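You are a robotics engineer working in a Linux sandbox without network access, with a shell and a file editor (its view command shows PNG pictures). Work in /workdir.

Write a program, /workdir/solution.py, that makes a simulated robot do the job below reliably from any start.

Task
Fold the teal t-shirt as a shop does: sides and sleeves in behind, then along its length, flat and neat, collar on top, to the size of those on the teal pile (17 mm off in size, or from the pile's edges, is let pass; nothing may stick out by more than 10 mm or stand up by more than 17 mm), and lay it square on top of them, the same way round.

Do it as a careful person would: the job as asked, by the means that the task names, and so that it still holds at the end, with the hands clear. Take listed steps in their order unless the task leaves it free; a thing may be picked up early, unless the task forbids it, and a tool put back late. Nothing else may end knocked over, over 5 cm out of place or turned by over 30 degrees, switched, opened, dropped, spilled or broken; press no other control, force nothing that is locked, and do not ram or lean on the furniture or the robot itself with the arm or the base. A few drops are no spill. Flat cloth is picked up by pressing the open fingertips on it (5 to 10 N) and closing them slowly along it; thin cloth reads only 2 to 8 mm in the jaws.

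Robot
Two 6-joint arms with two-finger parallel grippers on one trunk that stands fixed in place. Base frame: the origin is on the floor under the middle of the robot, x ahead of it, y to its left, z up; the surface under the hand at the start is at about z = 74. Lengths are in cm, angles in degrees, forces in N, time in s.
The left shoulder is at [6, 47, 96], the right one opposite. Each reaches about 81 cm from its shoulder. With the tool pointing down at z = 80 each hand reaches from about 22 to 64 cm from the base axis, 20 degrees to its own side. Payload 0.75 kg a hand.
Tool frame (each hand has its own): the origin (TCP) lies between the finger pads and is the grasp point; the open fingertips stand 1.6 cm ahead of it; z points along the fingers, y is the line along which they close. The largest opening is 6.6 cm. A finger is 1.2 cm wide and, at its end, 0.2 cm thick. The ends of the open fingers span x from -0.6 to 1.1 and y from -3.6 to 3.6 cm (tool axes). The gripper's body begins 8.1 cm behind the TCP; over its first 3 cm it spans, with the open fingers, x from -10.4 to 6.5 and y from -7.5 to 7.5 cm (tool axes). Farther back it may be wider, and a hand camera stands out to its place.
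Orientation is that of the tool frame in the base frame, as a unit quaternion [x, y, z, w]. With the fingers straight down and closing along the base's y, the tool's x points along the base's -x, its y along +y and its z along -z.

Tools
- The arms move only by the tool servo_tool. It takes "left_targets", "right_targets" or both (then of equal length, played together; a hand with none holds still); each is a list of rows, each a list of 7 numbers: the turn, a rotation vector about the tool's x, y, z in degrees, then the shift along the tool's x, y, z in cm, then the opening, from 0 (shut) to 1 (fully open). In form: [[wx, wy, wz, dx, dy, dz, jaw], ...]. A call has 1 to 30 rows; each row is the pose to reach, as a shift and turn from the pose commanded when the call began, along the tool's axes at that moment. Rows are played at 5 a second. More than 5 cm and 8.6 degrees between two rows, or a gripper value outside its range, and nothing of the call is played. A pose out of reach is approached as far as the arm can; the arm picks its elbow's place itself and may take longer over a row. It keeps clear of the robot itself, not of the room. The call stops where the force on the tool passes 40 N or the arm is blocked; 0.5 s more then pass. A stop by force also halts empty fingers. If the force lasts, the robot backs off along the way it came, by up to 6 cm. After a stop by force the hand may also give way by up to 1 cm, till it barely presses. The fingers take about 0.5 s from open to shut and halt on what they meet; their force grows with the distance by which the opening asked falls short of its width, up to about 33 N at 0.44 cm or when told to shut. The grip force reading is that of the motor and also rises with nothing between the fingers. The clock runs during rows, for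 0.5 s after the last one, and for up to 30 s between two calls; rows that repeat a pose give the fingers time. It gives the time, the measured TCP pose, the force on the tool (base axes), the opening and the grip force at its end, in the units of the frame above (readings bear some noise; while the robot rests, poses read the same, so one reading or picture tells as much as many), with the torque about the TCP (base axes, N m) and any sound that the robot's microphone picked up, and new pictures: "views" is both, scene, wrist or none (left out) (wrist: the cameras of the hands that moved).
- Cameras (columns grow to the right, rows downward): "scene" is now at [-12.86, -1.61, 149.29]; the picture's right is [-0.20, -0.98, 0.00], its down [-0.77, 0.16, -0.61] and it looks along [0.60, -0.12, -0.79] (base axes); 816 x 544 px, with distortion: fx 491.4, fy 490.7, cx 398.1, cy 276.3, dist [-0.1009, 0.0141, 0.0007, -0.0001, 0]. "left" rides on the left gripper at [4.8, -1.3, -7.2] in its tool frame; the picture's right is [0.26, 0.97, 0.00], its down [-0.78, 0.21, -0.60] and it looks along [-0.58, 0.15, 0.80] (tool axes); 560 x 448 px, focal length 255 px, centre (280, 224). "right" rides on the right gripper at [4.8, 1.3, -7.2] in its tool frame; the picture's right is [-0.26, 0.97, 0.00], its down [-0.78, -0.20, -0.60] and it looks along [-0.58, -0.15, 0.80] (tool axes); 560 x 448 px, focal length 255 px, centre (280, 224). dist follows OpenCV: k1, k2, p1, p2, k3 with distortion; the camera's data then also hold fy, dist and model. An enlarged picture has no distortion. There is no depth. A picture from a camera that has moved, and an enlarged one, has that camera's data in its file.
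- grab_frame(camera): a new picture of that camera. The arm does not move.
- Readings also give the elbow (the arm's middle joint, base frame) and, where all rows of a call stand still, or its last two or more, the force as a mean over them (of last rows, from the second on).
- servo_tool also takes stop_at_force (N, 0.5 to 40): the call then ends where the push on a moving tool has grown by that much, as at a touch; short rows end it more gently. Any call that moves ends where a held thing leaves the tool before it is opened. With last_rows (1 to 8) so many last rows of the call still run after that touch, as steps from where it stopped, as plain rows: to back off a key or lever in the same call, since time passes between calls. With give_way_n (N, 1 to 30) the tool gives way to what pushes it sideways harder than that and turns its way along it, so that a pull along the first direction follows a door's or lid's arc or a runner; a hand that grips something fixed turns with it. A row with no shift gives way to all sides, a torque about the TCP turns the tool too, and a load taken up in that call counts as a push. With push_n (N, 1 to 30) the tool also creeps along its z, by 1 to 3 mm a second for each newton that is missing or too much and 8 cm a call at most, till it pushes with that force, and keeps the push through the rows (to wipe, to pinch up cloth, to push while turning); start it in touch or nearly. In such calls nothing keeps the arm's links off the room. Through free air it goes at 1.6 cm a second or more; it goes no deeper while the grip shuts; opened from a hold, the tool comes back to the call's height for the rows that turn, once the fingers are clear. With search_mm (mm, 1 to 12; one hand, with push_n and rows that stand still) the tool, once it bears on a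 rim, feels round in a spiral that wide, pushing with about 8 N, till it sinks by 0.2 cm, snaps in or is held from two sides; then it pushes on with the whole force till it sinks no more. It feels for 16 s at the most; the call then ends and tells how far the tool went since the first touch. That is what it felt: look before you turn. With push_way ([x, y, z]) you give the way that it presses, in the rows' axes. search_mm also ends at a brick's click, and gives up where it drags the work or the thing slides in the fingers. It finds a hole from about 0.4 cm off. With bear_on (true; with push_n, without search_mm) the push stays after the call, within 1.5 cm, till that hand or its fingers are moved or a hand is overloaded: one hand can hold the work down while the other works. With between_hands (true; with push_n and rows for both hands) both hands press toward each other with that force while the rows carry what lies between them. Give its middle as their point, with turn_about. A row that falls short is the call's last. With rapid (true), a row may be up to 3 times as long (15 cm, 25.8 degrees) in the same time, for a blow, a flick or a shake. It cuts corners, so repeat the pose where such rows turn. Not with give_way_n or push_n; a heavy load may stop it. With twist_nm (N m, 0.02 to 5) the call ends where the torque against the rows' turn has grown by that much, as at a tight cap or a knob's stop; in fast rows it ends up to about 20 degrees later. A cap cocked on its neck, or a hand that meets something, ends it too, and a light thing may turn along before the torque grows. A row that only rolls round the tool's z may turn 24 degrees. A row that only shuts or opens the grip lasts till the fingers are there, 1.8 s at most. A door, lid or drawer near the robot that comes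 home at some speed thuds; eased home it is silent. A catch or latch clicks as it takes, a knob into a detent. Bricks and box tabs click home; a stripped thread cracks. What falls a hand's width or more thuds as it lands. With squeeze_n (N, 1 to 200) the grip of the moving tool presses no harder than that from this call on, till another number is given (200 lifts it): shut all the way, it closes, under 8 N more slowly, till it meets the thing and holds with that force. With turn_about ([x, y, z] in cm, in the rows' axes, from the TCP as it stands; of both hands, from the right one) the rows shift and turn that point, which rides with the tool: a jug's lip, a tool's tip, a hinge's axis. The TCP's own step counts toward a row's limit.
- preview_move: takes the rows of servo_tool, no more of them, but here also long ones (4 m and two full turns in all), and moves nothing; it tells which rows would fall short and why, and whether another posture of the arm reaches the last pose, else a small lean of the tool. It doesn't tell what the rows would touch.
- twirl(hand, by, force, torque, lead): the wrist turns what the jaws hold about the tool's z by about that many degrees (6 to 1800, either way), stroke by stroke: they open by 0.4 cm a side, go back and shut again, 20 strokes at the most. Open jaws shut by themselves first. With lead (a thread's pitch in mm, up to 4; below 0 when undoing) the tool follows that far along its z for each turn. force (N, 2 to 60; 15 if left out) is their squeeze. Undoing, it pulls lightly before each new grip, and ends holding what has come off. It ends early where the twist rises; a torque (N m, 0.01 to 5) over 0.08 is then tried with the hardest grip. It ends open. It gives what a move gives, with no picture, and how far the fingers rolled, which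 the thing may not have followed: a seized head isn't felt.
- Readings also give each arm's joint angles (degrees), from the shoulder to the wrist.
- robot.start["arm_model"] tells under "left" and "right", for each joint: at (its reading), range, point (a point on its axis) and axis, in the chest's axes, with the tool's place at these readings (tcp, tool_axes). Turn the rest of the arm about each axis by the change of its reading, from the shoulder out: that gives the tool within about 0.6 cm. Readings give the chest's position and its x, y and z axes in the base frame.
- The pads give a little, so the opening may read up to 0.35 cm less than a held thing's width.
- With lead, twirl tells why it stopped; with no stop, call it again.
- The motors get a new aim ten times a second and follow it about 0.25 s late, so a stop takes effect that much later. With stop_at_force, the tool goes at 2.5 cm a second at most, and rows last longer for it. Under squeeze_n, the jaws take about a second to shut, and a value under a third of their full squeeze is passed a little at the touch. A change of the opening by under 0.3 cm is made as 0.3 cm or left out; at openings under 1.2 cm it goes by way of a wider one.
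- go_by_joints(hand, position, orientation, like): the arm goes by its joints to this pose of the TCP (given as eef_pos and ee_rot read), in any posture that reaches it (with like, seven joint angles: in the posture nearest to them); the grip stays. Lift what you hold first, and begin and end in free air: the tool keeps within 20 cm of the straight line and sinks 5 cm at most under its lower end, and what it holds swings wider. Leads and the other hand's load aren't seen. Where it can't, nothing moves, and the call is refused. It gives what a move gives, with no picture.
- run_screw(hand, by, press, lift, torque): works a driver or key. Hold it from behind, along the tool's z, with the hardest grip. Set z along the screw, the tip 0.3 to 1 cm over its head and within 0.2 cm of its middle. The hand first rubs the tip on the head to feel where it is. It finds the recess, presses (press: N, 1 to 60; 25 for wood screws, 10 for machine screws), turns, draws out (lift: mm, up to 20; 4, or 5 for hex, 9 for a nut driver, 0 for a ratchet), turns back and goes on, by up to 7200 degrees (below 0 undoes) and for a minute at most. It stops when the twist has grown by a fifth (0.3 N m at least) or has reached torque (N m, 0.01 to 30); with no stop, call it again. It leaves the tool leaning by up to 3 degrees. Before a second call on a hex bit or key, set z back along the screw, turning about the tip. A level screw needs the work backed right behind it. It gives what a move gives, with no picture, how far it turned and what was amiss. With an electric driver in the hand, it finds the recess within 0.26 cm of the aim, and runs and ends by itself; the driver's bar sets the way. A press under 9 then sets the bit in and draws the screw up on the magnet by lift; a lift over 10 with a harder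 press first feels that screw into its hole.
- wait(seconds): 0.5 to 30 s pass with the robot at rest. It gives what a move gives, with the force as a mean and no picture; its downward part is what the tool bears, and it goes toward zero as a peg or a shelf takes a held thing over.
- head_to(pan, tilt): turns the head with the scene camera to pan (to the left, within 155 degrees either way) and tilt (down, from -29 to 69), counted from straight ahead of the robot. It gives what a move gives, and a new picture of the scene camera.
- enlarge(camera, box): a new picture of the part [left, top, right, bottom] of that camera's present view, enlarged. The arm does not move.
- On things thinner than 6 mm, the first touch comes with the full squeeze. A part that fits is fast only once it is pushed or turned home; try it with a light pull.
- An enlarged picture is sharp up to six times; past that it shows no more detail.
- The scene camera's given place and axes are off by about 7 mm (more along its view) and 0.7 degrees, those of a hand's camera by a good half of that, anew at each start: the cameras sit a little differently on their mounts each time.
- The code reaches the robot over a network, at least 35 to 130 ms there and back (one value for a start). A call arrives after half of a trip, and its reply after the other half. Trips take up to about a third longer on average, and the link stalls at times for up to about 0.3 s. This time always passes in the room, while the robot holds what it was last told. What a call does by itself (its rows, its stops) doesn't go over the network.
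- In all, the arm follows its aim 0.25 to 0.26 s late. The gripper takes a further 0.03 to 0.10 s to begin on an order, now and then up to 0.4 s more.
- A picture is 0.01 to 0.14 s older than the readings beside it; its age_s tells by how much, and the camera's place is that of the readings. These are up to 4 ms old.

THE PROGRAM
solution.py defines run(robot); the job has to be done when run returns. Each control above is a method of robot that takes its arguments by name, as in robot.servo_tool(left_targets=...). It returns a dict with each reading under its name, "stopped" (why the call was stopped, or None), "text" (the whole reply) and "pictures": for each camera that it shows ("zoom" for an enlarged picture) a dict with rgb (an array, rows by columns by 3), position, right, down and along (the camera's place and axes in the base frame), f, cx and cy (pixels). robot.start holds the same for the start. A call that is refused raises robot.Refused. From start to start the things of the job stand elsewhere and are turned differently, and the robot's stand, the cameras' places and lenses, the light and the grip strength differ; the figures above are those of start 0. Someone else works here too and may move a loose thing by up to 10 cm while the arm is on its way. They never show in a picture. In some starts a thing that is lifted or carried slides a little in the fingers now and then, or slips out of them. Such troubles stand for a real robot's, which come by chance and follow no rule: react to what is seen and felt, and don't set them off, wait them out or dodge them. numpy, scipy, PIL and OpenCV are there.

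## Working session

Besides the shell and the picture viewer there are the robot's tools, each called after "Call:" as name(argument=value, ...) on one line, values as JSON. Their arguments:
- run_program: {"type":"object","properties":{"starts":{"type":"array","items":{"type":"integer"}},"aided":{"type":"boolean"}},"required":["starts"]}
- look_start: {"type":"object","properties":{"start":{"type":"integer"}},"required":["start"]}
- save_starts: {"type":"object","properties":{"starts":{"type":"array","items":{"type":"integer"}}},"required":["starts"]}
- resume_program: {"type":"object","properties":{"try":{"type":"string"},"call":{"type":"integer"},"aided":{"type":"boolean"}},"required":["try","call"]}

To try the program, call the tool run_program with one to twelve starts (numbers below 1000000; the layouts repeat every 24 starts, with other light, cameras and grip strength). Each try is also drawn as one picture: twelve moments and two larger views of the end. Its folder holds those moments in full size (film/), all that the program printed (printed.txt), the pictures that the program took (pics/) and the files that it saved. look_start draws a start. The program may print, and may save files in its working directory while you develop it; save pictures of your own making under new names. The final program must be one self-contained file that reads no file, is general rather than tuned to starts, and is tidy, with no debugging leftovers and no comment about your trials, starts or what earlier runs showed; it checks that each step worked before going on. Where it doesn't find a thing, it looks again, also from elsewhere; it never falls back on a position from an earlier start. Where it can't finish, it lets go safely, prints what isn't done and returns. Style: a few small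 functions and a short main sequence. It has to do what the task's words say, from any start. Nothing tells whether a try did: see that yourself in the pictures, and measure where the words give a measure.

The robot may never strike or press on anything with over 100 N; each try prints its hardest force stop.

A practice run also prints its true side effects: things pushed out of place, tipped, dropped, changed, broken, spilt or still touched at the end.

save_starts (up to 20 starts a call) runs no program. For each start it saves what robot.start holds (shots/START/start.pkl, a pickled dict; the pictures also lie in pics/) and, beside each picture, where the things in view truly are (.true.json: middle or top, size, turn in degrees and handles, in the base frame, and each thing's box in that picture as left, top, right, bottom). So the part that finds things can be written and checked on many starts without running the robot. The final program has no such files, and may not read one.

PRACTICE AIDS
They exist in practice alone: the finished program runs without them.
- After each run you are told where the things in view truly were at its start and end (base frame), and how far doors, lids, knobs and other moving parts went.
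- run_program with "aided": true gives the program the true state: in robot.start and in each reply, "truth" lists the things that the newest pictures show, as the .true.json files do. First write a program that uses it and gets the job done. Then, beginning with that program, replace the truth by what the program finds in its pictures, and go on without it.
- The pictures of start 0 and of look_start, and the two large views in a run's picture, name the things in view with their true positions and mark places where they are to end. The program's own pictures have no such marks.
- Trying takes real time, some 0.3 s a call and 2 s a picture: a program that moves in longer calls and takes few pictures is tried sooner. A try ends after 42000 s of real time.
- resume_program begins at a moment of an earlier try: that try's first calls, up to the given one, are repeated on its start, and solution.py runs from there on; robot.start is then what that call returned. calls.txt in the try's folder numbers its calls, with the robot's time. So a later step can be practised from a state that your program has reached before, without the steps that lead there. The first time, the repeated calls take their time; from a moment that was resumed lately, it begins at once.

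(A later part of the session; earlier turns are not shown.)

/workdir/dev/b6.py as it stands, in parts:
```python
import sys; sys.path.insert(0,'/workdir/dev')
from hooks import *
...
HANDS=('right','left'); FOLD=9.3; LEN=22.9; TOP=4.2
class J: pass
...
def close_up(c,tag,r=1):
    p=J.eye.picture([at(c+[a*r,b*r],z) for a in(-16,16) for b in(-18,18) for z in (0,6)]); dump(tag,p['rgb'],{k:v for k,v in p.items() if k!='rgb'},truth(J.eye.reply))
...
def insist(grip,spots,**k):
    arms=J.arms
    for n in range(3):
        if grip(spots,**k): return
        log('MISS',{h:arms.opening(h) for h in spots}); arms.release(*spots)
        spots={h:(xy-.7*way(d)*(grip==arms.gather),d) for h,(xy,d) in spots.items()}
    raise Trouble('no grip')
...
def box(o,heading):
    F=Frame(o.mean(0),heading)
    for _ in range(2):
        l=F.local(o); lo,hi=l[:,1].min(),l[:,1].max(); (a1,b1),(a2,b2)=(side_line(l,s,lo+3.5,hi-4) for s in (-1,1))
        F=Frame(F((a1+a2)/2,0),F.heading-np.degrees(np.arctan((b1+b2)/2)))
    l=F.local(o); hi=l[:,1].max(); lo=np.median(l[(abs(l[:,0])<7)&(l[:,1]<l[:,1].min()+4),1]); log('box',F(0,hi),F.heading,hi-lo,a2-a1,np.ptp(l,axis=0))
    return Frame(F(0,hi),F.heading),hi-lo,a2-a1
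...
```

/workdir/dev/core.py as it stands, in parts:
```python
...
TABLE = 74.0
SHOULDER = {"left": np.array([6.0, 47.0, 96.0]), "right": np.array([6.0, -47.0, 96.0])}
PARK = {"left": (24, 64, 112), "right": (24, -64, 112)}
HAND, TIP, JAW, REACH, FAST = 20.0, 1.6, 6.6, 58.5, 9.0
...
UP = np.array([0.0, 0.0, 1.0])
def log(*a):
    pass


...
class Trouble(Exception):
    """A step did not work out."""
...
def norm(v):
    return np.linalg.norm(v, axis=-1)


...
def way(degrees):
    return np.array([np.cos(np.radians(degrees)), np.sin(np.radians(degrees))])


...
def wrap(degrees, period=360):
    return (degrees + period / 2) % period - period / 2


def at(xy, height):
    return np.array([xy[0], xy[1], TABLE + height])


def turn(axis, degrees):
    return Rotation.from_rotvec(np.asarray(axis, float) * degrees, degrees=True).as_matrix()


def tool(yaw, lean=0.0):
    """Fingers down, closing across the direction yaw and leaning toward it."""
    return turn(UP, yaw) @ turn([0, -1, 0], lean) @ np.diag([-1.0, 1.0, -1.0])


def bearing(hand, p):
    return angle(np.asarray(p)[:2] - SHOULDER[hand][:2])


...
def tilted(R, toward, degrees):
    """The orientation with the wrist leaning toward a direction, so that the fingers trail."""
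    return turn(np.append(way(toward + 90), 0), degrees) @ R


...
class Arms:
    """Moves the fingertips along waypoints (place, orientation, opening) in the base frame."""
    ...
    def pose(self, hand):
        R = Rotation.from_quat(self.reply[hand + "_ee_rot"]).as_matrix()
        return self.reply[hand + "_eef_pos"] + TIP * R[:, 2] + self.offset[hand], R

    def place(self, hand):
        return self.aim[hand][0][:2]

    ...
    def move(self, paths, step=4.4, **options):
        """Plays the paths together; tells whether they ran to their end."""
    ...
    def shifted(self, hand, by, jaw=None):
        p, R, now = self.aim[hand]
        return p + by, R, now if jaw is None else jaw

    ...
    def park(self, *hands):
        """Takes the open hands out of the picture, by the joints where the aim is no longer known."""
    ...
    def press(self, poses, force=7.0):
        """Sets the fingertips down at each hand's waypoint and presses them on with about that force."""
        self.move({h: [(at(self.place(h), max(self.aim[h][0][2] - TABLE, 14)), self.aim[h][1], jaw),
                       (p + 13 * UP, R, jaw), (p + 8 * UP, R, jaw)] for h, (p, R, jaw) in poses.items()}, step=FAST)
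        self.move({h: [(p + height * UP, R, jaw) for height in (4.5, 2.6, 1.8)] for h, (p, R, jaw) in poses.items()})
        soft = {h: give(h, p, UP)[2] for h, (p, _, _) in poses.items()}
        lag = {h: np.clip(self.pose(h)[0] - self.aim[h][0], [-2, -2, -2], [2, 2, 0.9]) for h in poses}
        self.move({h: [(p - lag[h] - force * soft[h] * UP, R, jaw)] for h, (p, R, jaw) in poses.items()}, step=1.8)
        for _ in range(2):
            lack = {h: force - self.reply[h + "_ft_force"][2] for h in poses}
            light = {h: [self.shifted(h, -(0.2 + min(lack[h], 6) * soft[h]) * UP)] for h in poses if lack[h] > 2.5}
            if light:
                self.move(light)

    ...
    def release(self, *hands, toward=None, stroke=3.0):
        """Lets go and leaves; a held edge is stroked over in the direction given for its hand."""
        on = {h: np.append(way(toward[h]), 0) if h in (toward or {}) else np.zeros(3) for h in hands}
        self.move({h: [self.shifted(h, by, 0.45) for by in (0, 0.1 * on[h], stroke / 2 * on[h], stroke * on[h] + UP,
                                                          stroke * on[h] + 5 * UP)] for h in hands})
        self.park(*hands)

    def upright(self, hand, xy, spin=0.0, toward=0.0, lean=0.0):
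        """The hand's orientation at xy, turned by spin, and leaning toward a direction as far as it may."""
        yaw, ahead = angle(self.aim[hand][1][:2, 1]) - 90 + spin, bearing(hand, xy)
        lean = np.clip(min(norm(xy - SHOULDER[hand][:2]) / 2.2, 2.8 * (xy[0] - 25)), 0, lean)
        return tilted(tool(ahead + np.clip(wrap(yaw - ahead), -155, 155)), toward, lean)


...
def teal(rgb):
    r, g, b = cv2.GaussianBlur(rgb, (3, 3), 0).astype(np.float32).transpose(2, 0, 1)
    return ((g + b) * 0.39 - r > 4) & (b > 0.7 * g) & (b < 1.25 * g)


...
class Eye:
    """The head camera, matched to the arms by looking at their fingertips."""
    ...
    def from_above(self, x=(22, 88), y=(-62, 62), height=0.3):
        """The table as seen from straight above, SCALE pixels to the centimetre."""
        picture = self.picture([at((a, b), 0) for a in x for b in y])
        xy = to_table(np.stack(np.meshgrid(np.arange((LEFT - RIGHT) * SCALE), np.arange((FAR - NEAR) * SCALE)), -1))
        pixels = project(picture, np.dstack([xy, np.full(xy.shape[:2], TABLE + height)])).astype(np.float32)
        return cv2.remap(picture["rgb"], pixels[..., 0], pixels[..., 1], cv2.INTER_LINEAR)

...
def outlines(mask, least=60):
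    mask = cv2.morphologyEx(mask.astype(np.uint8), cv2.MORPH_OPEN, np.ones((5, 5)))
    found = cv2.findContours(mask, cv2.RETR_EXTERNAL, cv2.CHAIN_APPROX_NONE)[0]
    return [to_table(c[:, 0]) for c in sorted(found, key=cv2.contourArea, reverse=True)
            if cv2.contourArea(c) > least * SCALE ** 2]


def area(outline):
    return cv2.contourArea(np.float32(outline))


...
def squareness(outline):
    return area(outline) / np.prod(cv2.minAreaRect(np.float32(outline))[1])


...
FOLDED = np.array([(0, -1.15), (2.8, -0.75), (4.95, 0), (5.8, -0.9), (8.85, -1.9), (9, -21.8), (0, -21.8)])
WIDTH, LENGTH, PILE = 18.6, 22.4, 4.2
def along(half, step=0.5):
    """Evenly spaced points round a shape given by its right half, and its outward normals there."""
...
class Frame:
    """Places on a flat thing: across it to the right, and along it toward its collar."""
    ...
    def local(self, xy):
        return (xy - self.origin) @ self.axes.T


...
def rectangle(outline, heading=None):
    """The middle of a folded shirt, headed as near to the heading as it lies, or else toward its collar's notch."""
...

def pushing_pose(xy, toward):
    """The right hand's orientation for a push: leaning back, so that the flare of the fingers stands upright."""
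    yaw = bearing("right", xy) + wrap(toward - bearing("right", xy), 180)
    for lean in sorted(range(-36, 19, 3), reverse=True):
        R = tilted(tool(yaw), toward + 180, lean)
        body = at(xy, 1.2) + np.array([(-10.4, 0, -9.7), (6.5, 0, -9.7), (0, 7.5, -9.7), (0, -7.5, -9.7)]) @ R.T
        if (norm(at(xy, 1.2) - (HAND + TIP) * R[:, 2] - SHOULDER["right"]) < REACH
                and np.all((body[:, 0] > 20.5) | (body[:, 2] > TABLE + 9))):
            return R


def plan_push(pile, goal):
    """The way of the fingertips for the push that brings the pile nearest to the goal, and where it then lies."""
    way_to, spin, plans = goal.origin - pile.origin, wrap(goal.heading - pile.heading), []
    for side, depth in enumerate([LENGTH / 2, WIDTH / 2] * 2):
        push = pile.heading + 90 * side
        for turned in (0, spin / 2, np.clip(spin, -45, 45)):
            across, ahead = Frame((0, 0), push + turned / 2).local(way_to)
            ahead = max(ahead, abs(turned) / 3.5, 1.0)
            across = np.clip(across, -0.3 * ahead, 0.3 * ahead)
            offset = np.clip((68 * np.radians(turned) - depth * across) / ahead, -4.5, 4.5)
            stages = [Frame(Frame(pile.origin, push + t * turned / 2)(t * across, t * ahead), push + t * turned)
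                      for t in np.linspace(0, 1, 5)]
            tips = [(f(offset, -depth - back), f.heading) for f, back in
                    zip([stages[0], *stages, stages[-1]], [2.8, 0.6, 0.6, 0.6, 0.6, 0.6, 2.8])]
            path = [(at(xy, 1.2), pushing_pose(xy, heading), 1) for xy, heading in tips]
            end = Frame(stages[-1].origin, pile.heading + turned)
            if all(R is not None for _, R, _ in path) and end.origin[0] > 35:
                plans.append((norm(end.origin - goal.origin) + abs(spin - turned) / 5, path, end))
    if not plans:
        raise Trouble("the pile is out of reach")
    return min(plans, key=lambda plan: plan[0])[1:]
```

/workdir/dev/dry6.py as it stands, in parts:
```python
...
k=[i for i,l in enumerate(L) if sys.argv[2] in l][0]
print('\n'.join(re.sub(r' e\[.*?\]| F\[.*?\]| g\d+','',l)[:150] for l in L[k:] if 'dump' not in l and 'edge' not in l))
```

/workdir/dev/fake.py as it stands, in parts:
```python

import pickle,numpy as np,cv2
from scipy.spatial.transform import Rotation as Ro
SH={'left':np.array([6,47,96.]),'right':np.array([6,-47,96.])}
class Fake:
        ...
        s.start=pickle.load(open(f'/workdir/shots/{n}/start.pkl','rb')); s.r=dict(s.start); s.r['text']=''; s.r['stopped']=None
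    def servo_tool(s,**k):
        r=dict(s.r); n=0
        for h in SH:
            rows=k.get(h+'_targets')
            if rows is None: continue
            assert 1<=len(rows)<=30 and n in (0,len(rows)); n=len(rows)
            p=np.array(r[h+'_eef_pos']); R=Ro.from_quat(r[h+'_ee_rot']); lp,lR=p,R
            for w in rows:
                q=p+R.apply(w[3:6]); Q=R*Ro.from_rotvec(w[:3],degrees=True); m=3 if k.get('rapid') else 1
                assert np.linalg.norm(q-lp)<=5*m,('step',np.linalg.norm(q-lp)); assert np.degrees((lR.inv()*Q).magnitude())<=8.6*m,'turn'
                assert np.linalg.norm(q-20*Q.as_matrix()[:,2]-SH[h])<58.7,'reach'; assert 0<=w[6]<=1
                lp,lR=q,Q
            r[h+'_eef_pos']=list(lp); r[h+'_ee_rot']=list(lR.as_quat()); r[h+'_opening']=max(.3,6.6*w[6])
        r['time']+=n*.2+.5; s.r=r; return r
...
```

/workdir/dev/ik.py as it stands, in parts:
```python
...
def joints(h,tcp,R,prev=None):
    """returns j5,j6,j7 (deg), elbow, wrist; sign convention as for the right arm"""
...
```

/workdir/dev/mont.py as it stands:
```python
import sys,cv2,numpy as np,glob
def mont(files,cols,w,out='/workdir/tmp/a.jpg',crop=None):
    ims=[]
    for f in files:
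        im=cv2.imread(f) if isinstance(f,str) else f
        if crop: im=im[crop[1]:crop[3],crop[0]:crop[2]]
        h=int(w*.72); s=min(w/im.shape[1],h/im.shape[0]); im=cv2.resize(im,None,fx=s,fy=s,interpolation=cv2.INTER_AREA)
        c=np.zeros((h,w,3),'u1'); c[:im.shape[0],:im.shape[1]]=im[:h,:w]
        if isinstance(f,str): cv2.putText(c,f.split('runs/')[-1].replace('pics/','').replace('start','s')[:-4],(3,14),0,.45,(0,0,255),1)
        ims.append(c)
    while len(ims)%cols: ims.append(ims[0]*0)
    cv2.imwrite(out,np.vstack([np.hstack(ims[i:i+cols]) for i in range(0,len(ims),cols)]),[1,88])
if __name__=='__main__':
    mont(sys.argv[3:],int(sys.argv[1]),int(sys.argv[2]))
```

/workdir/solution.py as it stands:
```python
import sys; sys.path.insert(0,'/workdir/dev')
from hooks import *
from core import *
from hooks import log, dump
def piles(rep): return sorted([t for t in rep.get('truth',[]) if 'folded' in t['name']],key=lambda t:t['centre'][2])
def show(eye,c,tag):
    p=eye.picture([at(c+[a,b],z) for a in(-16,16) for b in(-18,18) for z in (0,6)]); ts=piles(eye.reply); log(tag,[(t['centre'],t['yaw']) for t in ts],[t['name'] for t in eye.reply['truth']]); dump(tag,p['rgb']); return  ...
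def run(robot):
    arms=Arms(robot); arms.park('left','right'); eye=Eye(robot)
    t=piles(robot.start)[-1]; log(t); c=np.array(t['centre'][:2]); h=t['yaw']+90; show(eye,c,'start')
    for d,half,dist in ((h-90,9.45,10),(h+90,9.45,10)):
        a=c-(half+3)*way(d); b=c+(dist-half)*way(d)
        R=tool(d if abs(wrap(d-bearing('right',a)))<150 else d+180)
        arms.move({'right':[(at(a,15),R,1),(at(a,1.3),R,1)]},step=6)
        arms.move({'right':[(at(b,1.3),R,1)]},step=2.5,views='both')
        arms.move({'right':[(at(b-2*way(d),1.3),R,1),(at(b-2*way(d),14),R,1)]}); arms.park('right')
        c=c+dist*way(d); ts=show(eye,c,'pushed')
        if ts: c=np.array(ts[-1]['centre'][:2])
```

```bash
cd /workdir; python3 - <<'E'
s=open('dev/core.py').read()
s=s.replace('''def pushing_pose(xy, toward):
    """The right hand's orientation for a push: leaning back, so that the flare of the fingers stands upright."""
    yaw = bearing("right", xy) + wrap(toward - bearing("right", xy), 180)
    for lean in sorted(range(-36, 19, 3), reverse=True):
        R = tilted(tool(yaw), toward + 180, lean)''','''def pushing_pose(xy, toward, facing):
    """The right hand's orientation for a push: leaning back, so that the flare of the fingers stands upright."""
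    for lean in range(18, -37, -3):
        R = tilted(tool(toward + facing), toward + 180, lean)''')
s=s.replace('''            path = [(at(xy, 1.2), pushing_pose(xy, heading), 1) for xy, heading in tips]''','''            facing = 180 * (abs(wrap(tips[3][1] - bearing("right", tips[3][0]))) > 90)
            path = [(at(xy, 1.2), pushing_pose(xy, heading, facing), 1) for xy, heading in tips]''')
s+='''

def find_pile(eye, guess):
    """The pile's middle and heading, and its outline, near where it is expected."""
    mask = teal(eye.from_above(height=PILE / 2))
    for outline in sorted(outlines(mask, 300), key=lambda o: norm(o.mean(0) - guess.origin))[:1]:
        if area(outline) < 620 and squareness(outline) > 0.8:
            return rectangle(outline, guess.heading), outline
    raise Trouble("the pile cannot be made out")


def slide_pile(arms, eye, pile, goal, slack):
    """Pushes the pile to the goal."""
    for _ in range(7):
        pile, _ = find_pile(eye, pile)
        log("pile", pile.origin, pile.heading)
        if norm(pile.origin - goal.origin) < slack and abs(wrap(pile.heading - goal.heading)) < 4 * slack:
            return pile
        path, pile = plan_push(pile, goal)
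        log("expect", pile.origin, pile.heading)
        (p, R, _), (q, Q, _) = path[0], path[-1]
        arms.move({"right": [(p + 14 * UP, R, 1), (p + 5 * UP, R, 1)]}, step=FAST)
        arms.move({"right": path + [(q + 6 * UP, Q, 1)]}, step=2.5, stop_at_force=None)
        arms.park("right")
    raise Trouble("the pile does not go to its place")


def side_hold(out, side, facing, pitch, roll):
    """A hand at the side edge of a strip: fingers pitched down and inward, and rolled as the held end turns over."""
    return tilted(tool(out + facing), out, 90 - pitch) @ turn(UP, -side * roll)
'''.replace(", stop_at_force=None","")
open('dev/core.py','w').write(s)
s=open('dev/fake.py').read()
s=s.replace("import pickle,numpy as np,cv2","import pickle,numpy as np,cv2,ik")
s=s.replace("    def servo_tool(s,**k):\n        r=dict(s.r); n=0\n","""    prev={'left':None,'right':None}
    def go_by_joints(s,hand,position,orientation):
        s.r=dict(s.r); s.r[hand+'_eef_pos']=position; s.r[hand+'_ee_rot']=orientation; return s.r
    def check(s,k):
        n=len(k.get('left_targets') or k.get('right_targets')); worst={}
        for i in range(n):
            B={}
            for h in SH:
                p=np.array(s.r[h+'_eef_pos']); R=Ro.from_quat(s.r[h+'_ee_rot']); w=k[h+'_targets'][i] if h+'_targets' in k else [0]*7
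                q=p+R.apply(w[3:6]); Q=(R*Ro.from_rotvec(w[:3],degrees=True)).as_matrix(); old=s.prev[h]; j,e,wr=ik.joints(h,q,Q,old); s.prev[h]=j; P,r=B[h]=ik.arm(h,q,Q,e,wr)
                pl=(np.hypot(np.maximum(P[:,0]-19.3,0),np.maximum(P[:,2]-80,0))-r).min(); tb=(P[:,2]-r).min()-74
                if pl<2.3: worst[h+' PLATE']=min(round(pl,1),worst.get(h+' PLATE',9))
                if tb<1: worst[h+' TABLE']=round(tb,1)
                if abs(j[0])>172 or abs(j[2])>172 or not -103<j[1]<124: worst[h+' JOINT']=j.round()
                if old is not None and np.abs(j-old).max()>45: worst[h+' JUMP']=(j-old).round()
            g=(np.linalg.norm(B['left'][0][:,None]-B['right'][0],axis=2)-B['left'][1][:,None]-B['right'][1]).min()
            if g<1: worst['GAP']=min(round(g,1),worst.get('GAP',9))
        return ' '.join(f'!!{a} {b}' for a,b in worst.items())
    def servo_tool(s,**k):
        r=dict(s.r); n=0; r['text']=s.check(k)
""")
open('dev/fake.py','w').write(s)
E
cat > dev/e1.py <<'E'
import sys; sys.path.insert(0,'/workdir/dev')
from b6 import *
import b6, pickle
def restore(robot,cal):
    J.arms=arms=Arms(robot); J.eye=eye=Eye(robot); eye.error=pickle.load(open(cal,'rb'))[1]
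    for h,o in (('left',eye.error[6:9]),('right',eye.error[9:])):
        arms.offset[h]=o*[1,1,0]; arms.aim[h]=(np.array(PARK[h],float),tool(bearing(h,PARK[h])/2),1)
    return arms,eye
def need(ok,why):
    if not ok: raise Trouble(why)
b6.need=need
def shift_strip(arms,eye):
    pile,J.pile=find_pile(eye,Frame((56.6,-19.8),14)); pile=slide_pile(arms,eye,pile,Frame((65,-24),5),3); _,J.pile=find_pile(eye,pile)
    view,o=look('strip',.6); F,L,W=box(o,85)
    insist(arms.gather,{'right':(F(0,-L+3),F.heading+180)}); p=arms.place('right')
    arms.move({'right':[(at(p+[1,-10],2.5),arms.aim['right'][1],0),(at((38.5,-33),2.5),arms.upright('right',np.array([38.5,-33]),6),0)]}); arms.release('right',toward={'right':-90})
    view,o=look('shifted',.6); F,L,W=box(o,88); close_up(F(0,-20),'z_shifted',1.2); return o,F,L,W
def shoulders(arms,o,F,who):
    l=F.local(o); spots={}
    for h,s in who.items():
        edge=(s*l[abs(l[:,1]+4.6)<.8,0]).max(); spots[h]=F(s*(edge-2.1),-4.2),F.heading-90*s; log(h,'edge',edge)
    insist(arms.gather,spots,opening=4.4); return spots
def run(robot):
    arms,eye=restore(robot,'/workdir/runs/015_start54/01_cal.pkl'); who={'left':1,'right':-1}
    try:
        o,F,L,W=shift_strip(arms,eye); spots=shoulders(arms,o,F,who); u=norm(spots['left'][0]-spots['right'][0])/2+.5
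        def pose(xy,z,H,pitch,roll): return {h:(at(xy+u*way(H-90*s),z),side_hold(H-90*s,s,-90,pitch,roll),0) for h,s in who.items()}
        def play(keys,**k): need(arms.move({h:[pose(np.array(v[0],float),*v[1:])[h] for v in keys] for h in who},**k),'move')
        H=F.heading
        play([(F(0,-9),20,H,80,0),(F(0,-11),30,H,75,10)],step=3,views='scene')
        play([((44,-3),44,H+40,60,45),((54,8),44,180,45,90),((54,8),44,180,45,90)],step=3,views='both'); close_up(np.array([66,8]),'z_hang',1.5)
        play([((52,8),39,180,45,90),((42,8),32,180,45,90),((27,8),21,180,45,90)],step=3,views='both'); close_up(np.array([42,8]),'z_mid',1.1)
        play([((34,8),16,180,40,115),((43,8),8,180,38,150),((48,8),3,180,38,180)],step=2.6,views='both')
        arms.move({h:[arms.shifted(h,b*np.append(way(180-90*s),0)+c*UP,.25) for b,c in ((0,0),(0,0),(2,.2),(4.5,1),(7,5))] for h,s in who.items()}); arms.park(*who)
    except Trouble as e: log('TROUBLE',e); print(e); arms.release(*HANDS)
    view,o=look('end',1.5); box(o,0); close_up(o.mean(0),'z_end')
E
cat > dev/drye.py <<'E'
import sys,os,numpy as np,pickle,json,re
os.makedirs('/workdir/tmp/dry_start54',exist_ok=True); os.chdir('/workdir/tmp/dry_start54'); sys.path[:0]=['/workdir','/workdir/dev']
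import core,fake,importlib
from core import *
E=importlib.import_module(sys.argv[1])
r=fake.Fake(6)
for h in SHOULDER:
    R=tool(bearing(h,PARK[h])/2); r.r[h+'_eef_pos']=list(np.array(PARK[h])-TIP*R[:,2]); r.r[h+'_ee_rot']=list(Rotation.from_matrix(R).as_quat()); r.r[h+'_ft_force']=[0,0,7]
r.start=r.r
strip=pickle.load(open('/workdir/runs/015_start54/11_strip.pkl','rb'))[0]; half=pickle.load(open('/workdir/runs/015_start54/14_half.pkl','rb'))[0]
def look(tag,h=0):
    E.log('==',tag); F=Frame((43.18,41.62),82.4)
    return None,{'strip':strip,'shifted':Frame((39,6),88)(F.local(strip))}.get(tag,half)
E.look=look; import b6; b6.look=look
E.find_pile=core.find_pile=lambda eye,g:(g,g(along(FOLDED)[0]+[0,11]))
E.run(r)
print('\n'.join(re.sub(r' e\[.*?\]| F\[.*?\]| g\d+','',l)[:190] for l in open('log.txt').read().split('\n') if 'dump' not in l and 'edge -' not in l and 'edge 1' not in l))
E
python3 dev/drye.py e1
```

```text
the pile does not go to its place
[0] pile [ 56.6 -19.8] 14
[0] expect [ 64.46 -20.79] 5.0
  t=2.1 | r [ 41.9 -18.8   6.2] lean18 o6.60 
  t=5.0 | r [ 50.1 -17.5   7.2] lean18 o6.60 
  t=7.3 | r [ 24. -64.  38.] lean0 o6.60 
[0] pile [ 64.46 -20.79] 5.0
[0] expect [ 65.49 -21.  ] 5.0
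  t=9.6 | r [ 50.2 -18.7   6.2] lean18 o6.60 
  t=12.5 | r [ 51.2 -18.9   7.2] lean18 o6.60 
  t=14.8 | r [ 24. -64.  38.] lean0 o6.60 
[0] pile [ 65.49 -21.  ] 5.0
[0] expect [ 66.51 -21.22] 5.0
  t=17.1 | r [ 51.2 -18.9   6.2] lean18 o6.60 
  t=20.0 | r [ 52.3 -19.1   7.2] lean18 o6.60 
  t=22.3 | r [ 24. -64.  38.] lean0 o6.60 
[0] pile [ 66.51 -21.22] 5.0
[1] expect [ 67.53 -21.43] 5.0
  t=24.6 | r [ 52.3 -19.1   6.2] lean18 o6.60 
  t=27.5 | r [ 53.3 -19.3   7.2] lean18 o6.60 
  t=29.8 | r [ 24. -64.  38.] lean0 o6.60 
[1] pile [ 67.53 -21.43] 5.0
[1] expect [ 68.55 -21.64] 5.0
  t=32.1 | r [ 53.3 -19.3   6.2] lean18 o6.60 
  t=35.0 | r [ 54.3 -19.5   7.2] lean18 o6.60 
  t=37.3 | r [ 24. -64.  38.] lean0 o6.60 
[1] pile [ 68.55 -21.64] 5.0
[1] expect [ 69.58 -21.85] 5.0
  t=39.6 | r [ 54.3 -19.5   6.2] lean18 o6.60 
  t=42.5 | r [ 55.3 -19.7   7.2] lean18 o6.60 
  t=44.8 | r [ 24. -64.  38.] lean0 o6.60 
[1] pile [ 69.58 -21.85] 5.0
[1] expect [ 70.6  -22.06] 5.0
  t=47.1 | r [ 55.3 -19.7   6.2] lean18 o6.60 
  t=50.0 | r [ 56.4 -19.9   7.2] lean18 o6.60 
  t=52.3 | r [ 24. -64.  38.] lean0 o6.60 
[1] TROUBLE the pile does not go to its place
  t=53.8 | r [ 24. -64.  43.] lean0 o2.97 | l [24. 64. 43.] lean0 o2.97 
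  t=54.7 | r [ 24. -64.  38.] lean0 o6.60 | l [24. 64. 38.] lean0 o6.60 
[1] == end
[1] box [51.41 10.94] 2.6792852353284227 21.583175973530192 23.30754895398656 [24.62 21.72]
```

```bash
cd /workdir; sed -i 's/Frame((65,-24),5),3)/Frame((65,-21),5),3.5)/' dev/e1.py; python3 dev/drye.py e1; cp dev/e1.py solution.py
```

```text
[0] pile [ 56.6 -19.8] 14
[0] expect [ 64.98 -20.86] 5.0
  t=2.1 | r [ 41.9 -18.8   6.2] lean18 o6.60 
  t=5.0 | r [ 50.6 -17.6   7.2] lean18 o6.60 
  t=7.3 | r [ 24. -64.  38.] lean0 o6.60 
[0] pile [ 64.98 -20.86] 5.0
[0] == strip
[0] box [43.18 41.62] 82.375295298559 42.83220202960817 19.06035930420003 [20.8  43.49]
  t=9.8 | r [37.6 -0.2  8.3] lean3 o4.80 
  t=10.9 | r [37.6 -0.2  2.1] lean3 o4.80 
  t=11.8 | r [37.4 -0.5 -0.3] lean3 o4.80 
  t=13.1 | r [37.5  2.9 -0.3] lean3 o0.30 
  t=14.0 | r [37.9  2.1  2.7] lean3 o0.30 
  t=16.3 | r [ 38.5 -33.    2.5] lean0 o0.30 
  t=17.8 | r [ 38.5 -36.    7.5] lean0 o2.97 
  t=19.7 | r [ 24. -64.  38.] lean0 o6.60 
[0] == shifted
[0] box [39.  6.] 87.97615345767588 42.83226683304801 19.06010824191749 [20.8  43.49]
  t=22.6 | l [49.7  1.5  8.7] lean24 o4.40 | r [28.7  2.2  8.3] lean3 o4.40 
  t=23.7 | l [49.7  1.5  2.5] lean24 o4.40 | r [28.7  2.2  2.1] lean3 o4.40 
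  t=24.6 | l [49.9  1.8  0. ] lean24 o4.40 | r [28.6  2.  -0.2] lean3 o4.40 
  t=25.9 | l [46.4  1.3 -0. ] lean24 o0.30 | r [32.2  1.5 -0.3] lean3 o0.30 
  t=26.8 | l [47.5  1.5  3.1] lean24 o0.30 | r [30.9  2.1  2.7] lean3 o0.30 
  t=29.5 | l [47.4 -5.3 30. ] lean41 o0.30 | r [29.8 -4.7 30. ] lean15 o0.30 
  t=35.0 | l [54.  16.8 44. ] lean52 o0.30 | r [54.  -0.8 44. ] lean66 o0.30 
  t=38.3 | l [27.  16.8 21. ] lean45 o0.30 | r [27.  -0.8 21. ] lean45 o0.30 
  t=41.4 | l [48.  16.8  3. ] lean52 o0.30 | r [48.  -0.8  3. ] lean52 o0.30 
  t=43.1 | l [48.  23.8  8. ] lean52 o1.65 | r [48.  -7.8  8. ] lean52 o1.65 
  t=46.8 | l [24. 64. 38.] lean0 o6.60 | r [ 24. -64.  38.] lean0 o6.60 !!left JOINT [  -0.  104. -338.]
[1] == end
[1] box [51.41 10.94] 2.6792852353284227 21.583175973530192 23.30754895398656 [24.62 21.72]
```

```bash
cd /workdir; python3 - <<'E'
s=open('dev/e1.py').read()
s=s.replace("for h,s in who.items()}); arms.park(*who)","for h,s in who.items()})\n        arms.move({h:[(at(arms.place(h)+8*way(180-90*s),22),side_hold(180-90*s,s,-90,70,80),1)] for h,s in who.items()},step=FAST); arms.park(*who)")
open('dev/e1.py','w').write(s)
E
python3 dev/drye.py e1 | tail -5; cp dev/e1.py solution.py
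```

```text
  t=45.0 | l [48.  31.8 22. ] lean20 o6.60 | r [ 48.  -15.8  22. ] lean20 o6.60 
  t=47.5 | l [24. 64. 38.] lean0 o6.60 | r [ 24. -64.  38.] lean0 o6.60 
[1] == end
[1] box [51.41 10.94] 2.6792852353284227 21.583175973530192 23.30754895398656 [24.62 21.72]
```

Call:
resume_program(try="015_start54", call=91, aided=true)

```text
start 54: the program ran to its end; ended at 257 s after 50 calls; force stops 0; side effects: te pile was pushed out of place; picture: runs/018_start54/film.png
truly, at the start (base frame, cm): teal t-shirt middle [46.8, 10.2, 76.2], its own corners (two of the hem, then the upper outer ends) [[41.3, 9.3, 74.3], [47.3, 10.6, 74.2], [48.3, 3.3, 74.1], [45.7, 22.4, 74.2]], the middle of its top edge [52.2, 12.3, 74.2], 22% lying open; folded teal t-shirt middle [56.6, -19.7, 77.1], turned -76.0 degrees; folded teal t-shirt middle [57.6, -18.5, 75.0], turned -79.0 degrees
truly, at the end (base frame, cm): teal t-shirt middle [41.0, 5.9, 74.9], its own corners (two of the hem, then the upper outer ends) [[47.8, 15.1, 74.1], [52.1, -10.2, 74.6], [35.5, 0.5, 74.5], [38.1, 23.4, 74.1]], the middle of its top edge [50.8, 7.2, 74.9], 48% lying open
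```

```bash
cd /workdir; ls runs/018_start54 runs/018_start54/pics; cut -c1-230 runs/018_start54/log.txt | grep -v "edge -1\|edge 1"
```

```text
runs/018_start54:
01_strip.pkl
01_strip.png
02_shifted.pkl
02_shifted.png
03_z_shifted.pkl
03_z_shifted.png
04_z_hang.pkl
04_z_hang.png
05_z_mid.pkl
05_z_mid.png
06_end.pkl
06_end.png
07_z_end.pkl
07_z_end.png
calls.txt
film
film.png
log.txt
pics
printed.txt
solution.py

runs/018_start54/pics:
115_zoom.json
115_zoom.png
116_scene.json
116_scene.png
117_zoom.json
117_zoom.png
118_zoom.json
118_zoom.png
122_zoom.json
122_zoom.png
123_zoom.json
123_zoom.png
125_zoom.json
125_zoom.png
130_right.json
130_right.png
135_zoom.json
135_zoom.png
136_zoom.json
136_zoom.png
143_left.json
143_left.png
143_right.json
143_right.png
151_left.json
151_left.png
151_right.json
151_right.png
159_left.json
159_left.png
159_right.json
159_right.png
160_scene.json
160_scene.png
161_left.json
161_left.png
161_right.json
161_right.png
161_scene.json
161_scene.png
162_zoom.json
162_zoom.png
163_left.json
163_left.png
163_right.json
163_right.png
163_scene.json
163_scene.png
164_zoom.json
164_zoom.png
165_left.json
165_left.png
165_right.json
165_right.png
165_scene.json
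165_scene.png
169_zoom.json
169_zoom.png
170_zoom.json
170_zoom.png
[1899] pile [ 56.77 -19.62] 12.914631843566895
[1899] expect [ 64.96 -20.73] 5.0
  t=175.8 | r [ 42.1 -18.4   6.2] e[-0.4  0.   0.2] lean18 F[1 1 2] o6.60 g0
  t=178.8 | r [ 50.6 -17.5   7.2] e[-0.8 -0.5 -2.6] lean18 F[ 1  1 -3] o6.60 g0
  t=181.3 | r [ 24. -64.  38.] e[ 0.1  0.6 -0.8] lean0 F[-2  2 -3] o6.60 g0
[1915] pile [ 62.87 -18.71] 10.911128997802734
[1919] PILE MOVED [ 1.84 -0.51]
[1919] dump 01_strip
[1919] strip area 786 top_z 76.9
[1919] box [43.17 41.61] 82.44598794356054 42.85447642669541 19.0282405299457 [20.79 43.51]
  t=185.2 | r [37.6 -0.3  8.3] e[ 0.  -0.7 -0.3] lean3 F[-5 -8  0] o4.80 g0
  t=186.5 | r [37.6 -0.3  2.1] e[ 0.  -0.4 -0.1] lean3 F[1 2 2] o4.80 g0
  t=187.5 | r [37.5  0.1 -0.2] e[ 0.2 -0.3  0.4] lean3 F[-4 -7 10] o4.77 g0
  t=188.9 | r [37.6  3.4 -0.3] e[ 0.3 -0.2  0.5] lean3 F[ -5 -10  11] o0.43 g4
  t=189.9 | r [37.9  2.1  2.7] e[-0.6 -0.4 -2.3] lean3 F[4 7 0] o0.40 g3
  t=192.4 | r [ 38.5 -33.    2.5] e[-0.7 -0.2 -1. ] lean0 F[ 5  1 -3] o0.25 g33
  t=194.2 | r [ 38.5 -36.    7.5] e[-0.6 -0.2 -1.3] lean0 F[-1  0 -4] o2.95 g0
  t=196.2 | r [ 24. -64.  38.] e[ 0.3  0.7 -0.8] lean0 F[-3  2 -4] o6.55 g0
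[2033] dump 02_shifted
[2033] shifted area 832 top_z 76.9
[2033] box [37.35  9.16] 91.81912244438188 43.86083188579846 19.68743161010469 [21.   44.82]
[2035] dump 03_z_shifted
[2035] right edge 9.984909447303632
  t=200.2 | l [48.4  5.4  8.4] e[-1.   0.5 -0.9] lean9 F[-6  7  0] o4.39 g0 | r [27.4  4.7  8.3] e[-0.  -0.2 -0.9] lean3 F[-1 -3  1] o4.36 g0
  t=201.5 | l [48.4  5.4  2.2] e[-0.7  0.3 -0.9] lean9 F[-7  6  2] o4.39 g0 | r [27.4  4.7  2.1] e[-0.1 -0.2 -0.6] lean3 F[ 0 -1  1] o4.36 g0
  t=202.4 | l [49.2  5.1  0.7] e[-0.7  0.2 -0.8] lean9 F[-9  8  4] o4.38 g0 | r [27.5  4.9  0.4] e[-0.1 -0.2 -0. ] lean3 F[-3 -8  9] o4.34 g0
  t=203.2 | l [49.2  5.1  0.2] e[-0.6  0.2 -0.3] lean9 F[-5  6  6] o4.36 g0
  t=204.7 | l [45.7  4.4  0.1] e[ 1.3  1.  -0.4] lean9 F[14 -5  7] o0.00 g22 | r [31.2  4.6  0.3] e[-0.6  0.2  0.1] lean3 F[-5 -9  8] o0.45 g6
  t=205.7 | l [46.2  5.2  2.8] e[-0.6  0.8 -3.1] lean9 F[ 7 -7 -3] o0.00 g22 | r [29.6  4.7  2.7] e[-0.1 -0.6 -2.2] lean3 F[4 9 1] o0.45 g6
[2134] MISS {'left': 0.0, 'right': 0.45}
  t=207.7 | l [46.2  5.2  7.8] e[-1.   0.7 -3.6] lean9 F[-1  1 -3] o3.00 g0 | r [29.6  4.7  7.7] e[-0.5 -1.  -3. ] lean3 F[ 0  0 -3] o2.95 g0
  t=210.9 | l [24. 64. 38.] e[ 0.1 -0.1 -0.5] lean0 F[-2 -2 -4] o6.60 g0 | r [ 24. -64.  38.] e[ 0.4  0.3 -0.7] lean0 F[-3  2 -4] o6.55 g0
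  t=214.3 | l [47.7  5.3  8.4] e[-0.4  0.3 -1.1] lean9 F[-7  7  1] o4.39 g0 | r [28.1  4.7  8.3] e[-0.3 -0.5 -0.6] lean3 F[-2 -3  2] o4.45 g0
  t=215.6 | l [47.7  5.3  2.2] e[-0.1  0.  -0.4] lean9 F[ 2 -1  2] o4.39 g0 | r [28.1  4.7  2.1] e[-0.2 -0.2 -0.4] lean3 F[1 1 1] o4.45 g0
  t=216.6 | l [47.9  5.2  0.2] e[-0.3  0.2 -0.3] lean9 F[-4  4  8] o4.37 g0 | r [28.3  4.9  0.1] e[-0.1 -0.2  0.2] lean3 F[-4 -8 10] o4.45 g0
  t=218.1 | l [44.4  4.7  0.1] e[ 1.2  0.8 -0.4] lean9 F[13 -4  5] o0.00 g26 | r [31.9  4.6  0.1] e[-0.5  0.3  0.3] lean3 F[-6 -8 11] o0.45 g6
  t=219.1 | l [45.5  5.2  2.8] e[-0.9  0.7 -2.7] lean9 F[-3  2 -1] o0.00 g26 | r [30.3  4.7  2.7] e[ 0.1 -0.7 -2.2] lean3 F[5 9 1] o0.44 g5
[2241] MISS {'left': 0.0, 'right': 0.44}
  t=221.1 | l [45.5  5.2  7.8] e[-1.1  0.8 -3.4] lean9 F[ 0  0 -3] o3.00 g0 | r [30.3  4.7  7.7] e[-0.4 -1.2 -3.4] lean3 F[ 0 -1 -3] o2.94 g0
  t=224.3 | l [24. 64. 38.] e[ 0.   0.2 -0.5] lean0 F[-3 -2 -4] o6.60 g0 | r [ 24. -64.  38.] e[ 0.2  0.3 -0.5] lean0 F[-2  2 -3] o6.60 g0
  t=227.7 | l [47.   5.3  8.4] e[-0.2  0.4 -0.3] lean7 F[0 0 2] o4.39 g0 | r [28.8  4.7  8.3] e[ 0.3 -0.6 -0.7] lean3 F[-3 -6  0] o4.39 g0
  t=228.9 | l [47.   5.3  2.2] e[-0.   0.1 -0.3] lean7 F[ 2 -2  1] o4.39 g0 | r [28.8  4.7  2.1] e[ 0.4 -0.2 -0.3] lean3 F[0 2 2] o4.39 g0
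  t=229.9 | l [47.1  5.2  0.1] e[-0.1  0.4 -0.2] lean7 F[-1  3  5] o4.37 g0 | r [28.4  4.8  0. ] e[ 0.5 -0.1  0.4] lean3 F[1 2 9] o4.39 g0
  t=231.4 | l [43.6  4.6  0. ] e[ 1.2  0.8 -0.3] lean7 F[16 -4  8] o0.16 g33 | r [32.1  4.6 -0.1] e[-1.   0.3  0.5] lean3 F[-14 -15  13] o0.49 g6
  t=232.4 | l [44.8  5.2  2.8] e[-0.9  1.  -2.8] lean7 F[ 2 -2 -2] o0.14 g33 | r [31.   4.8  2.7] e[-0.4 -0.5 -2.2] lean3 F[4 9 0] o0.44 g4
  t=235.4 | l [46.5 -1.6 30. ] e[ 0.  -0.  -3.8] lean33 F[ 4 -4 -1] o0.14 g34 | r [28.9 -2.1 30. ] e[ 0.1  0.1 -2.8] lean15 F[ 0  0 -4] o0.43 g4
  t=241.1 | l [54.  16.8 44. ] e[ 0.9 -0.2 -2.4] lean52 F[10 -4  4] o0.14 g32 | r [54.  -0.8 44. ] e[-0.   0.1 -1.4] lean66 F[-8 -6 -4] o0.42 g4
[2550] dump 04_z_hang
  t=244.7 | l [27.  16.8 21. ] e[ 0.3  0.2 -0.9] lean45 F[ 4 -4  0] o0.14 g32 | r [27.  -0.8 21. ] e[ 0.  -0.1 -1.9] lean45 F[ 4  4 -2] o0.42 g3
[2622] dump 05_z_mid
  t=248.2 | l [48.  16.8  3. ] e[-0.5  0.1 -0.6] lean52 F[-4  1  2] o0.16 g33 | r [48.  -0.8  3. ] e[-0.4 -0.  -0.8] lean52 F[-5 -3  2] o0.42 g3
  t=251.2 | l [48.  23.8  8. ] e[-0.5  0.  -2.1] lean52 F[ 6  0 -3] o1.65 g0 | r [48.  -7.8  8. ] e[-0.3 -0.1 -2.5] lean52 F[ 5  3 -3] o1.62 g0
  t=253.2 | l [48.  31.8 22. ] e[-0.2  0.  -2.2] lean20 F[ 2  0 -3] o6.60 g0 | r [ 48.  -15.8  22. ] e[-0.3 -0.1 -2.7] lean20 F[ 0  1 -3] o6.60 g0
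  t=256.0 | l [24. 64. 38.] e[ 0.1  0.1 -0.8] lean0 F[ 1 -1 -3] o6.60 g0 | r [ 24. -64.  38.] e[-0.4  0.1 -0.5] lean0 F[-3  2 -4] o6.60 g0
[2739] dump 06_end
[2739] end area 680 top_z 77.4
[2739] box [56.27 -3.96] -34.88610122830689 33.00627415282911 28.95650056321869 [32.66 35.13]
[2742] dump 07_z_end
```

```bash
cd /workdir; python3 dev/mont.py 3 520 runs/018_start54/*z_shifted.png runs/018_start54/*z_hang.png runs/018_start54/*z_mid.png runs/018_start54/*z_end.png $(ls runs/018_start54/pics/*scene.png | tail -5)
```

```text
(no output)
```

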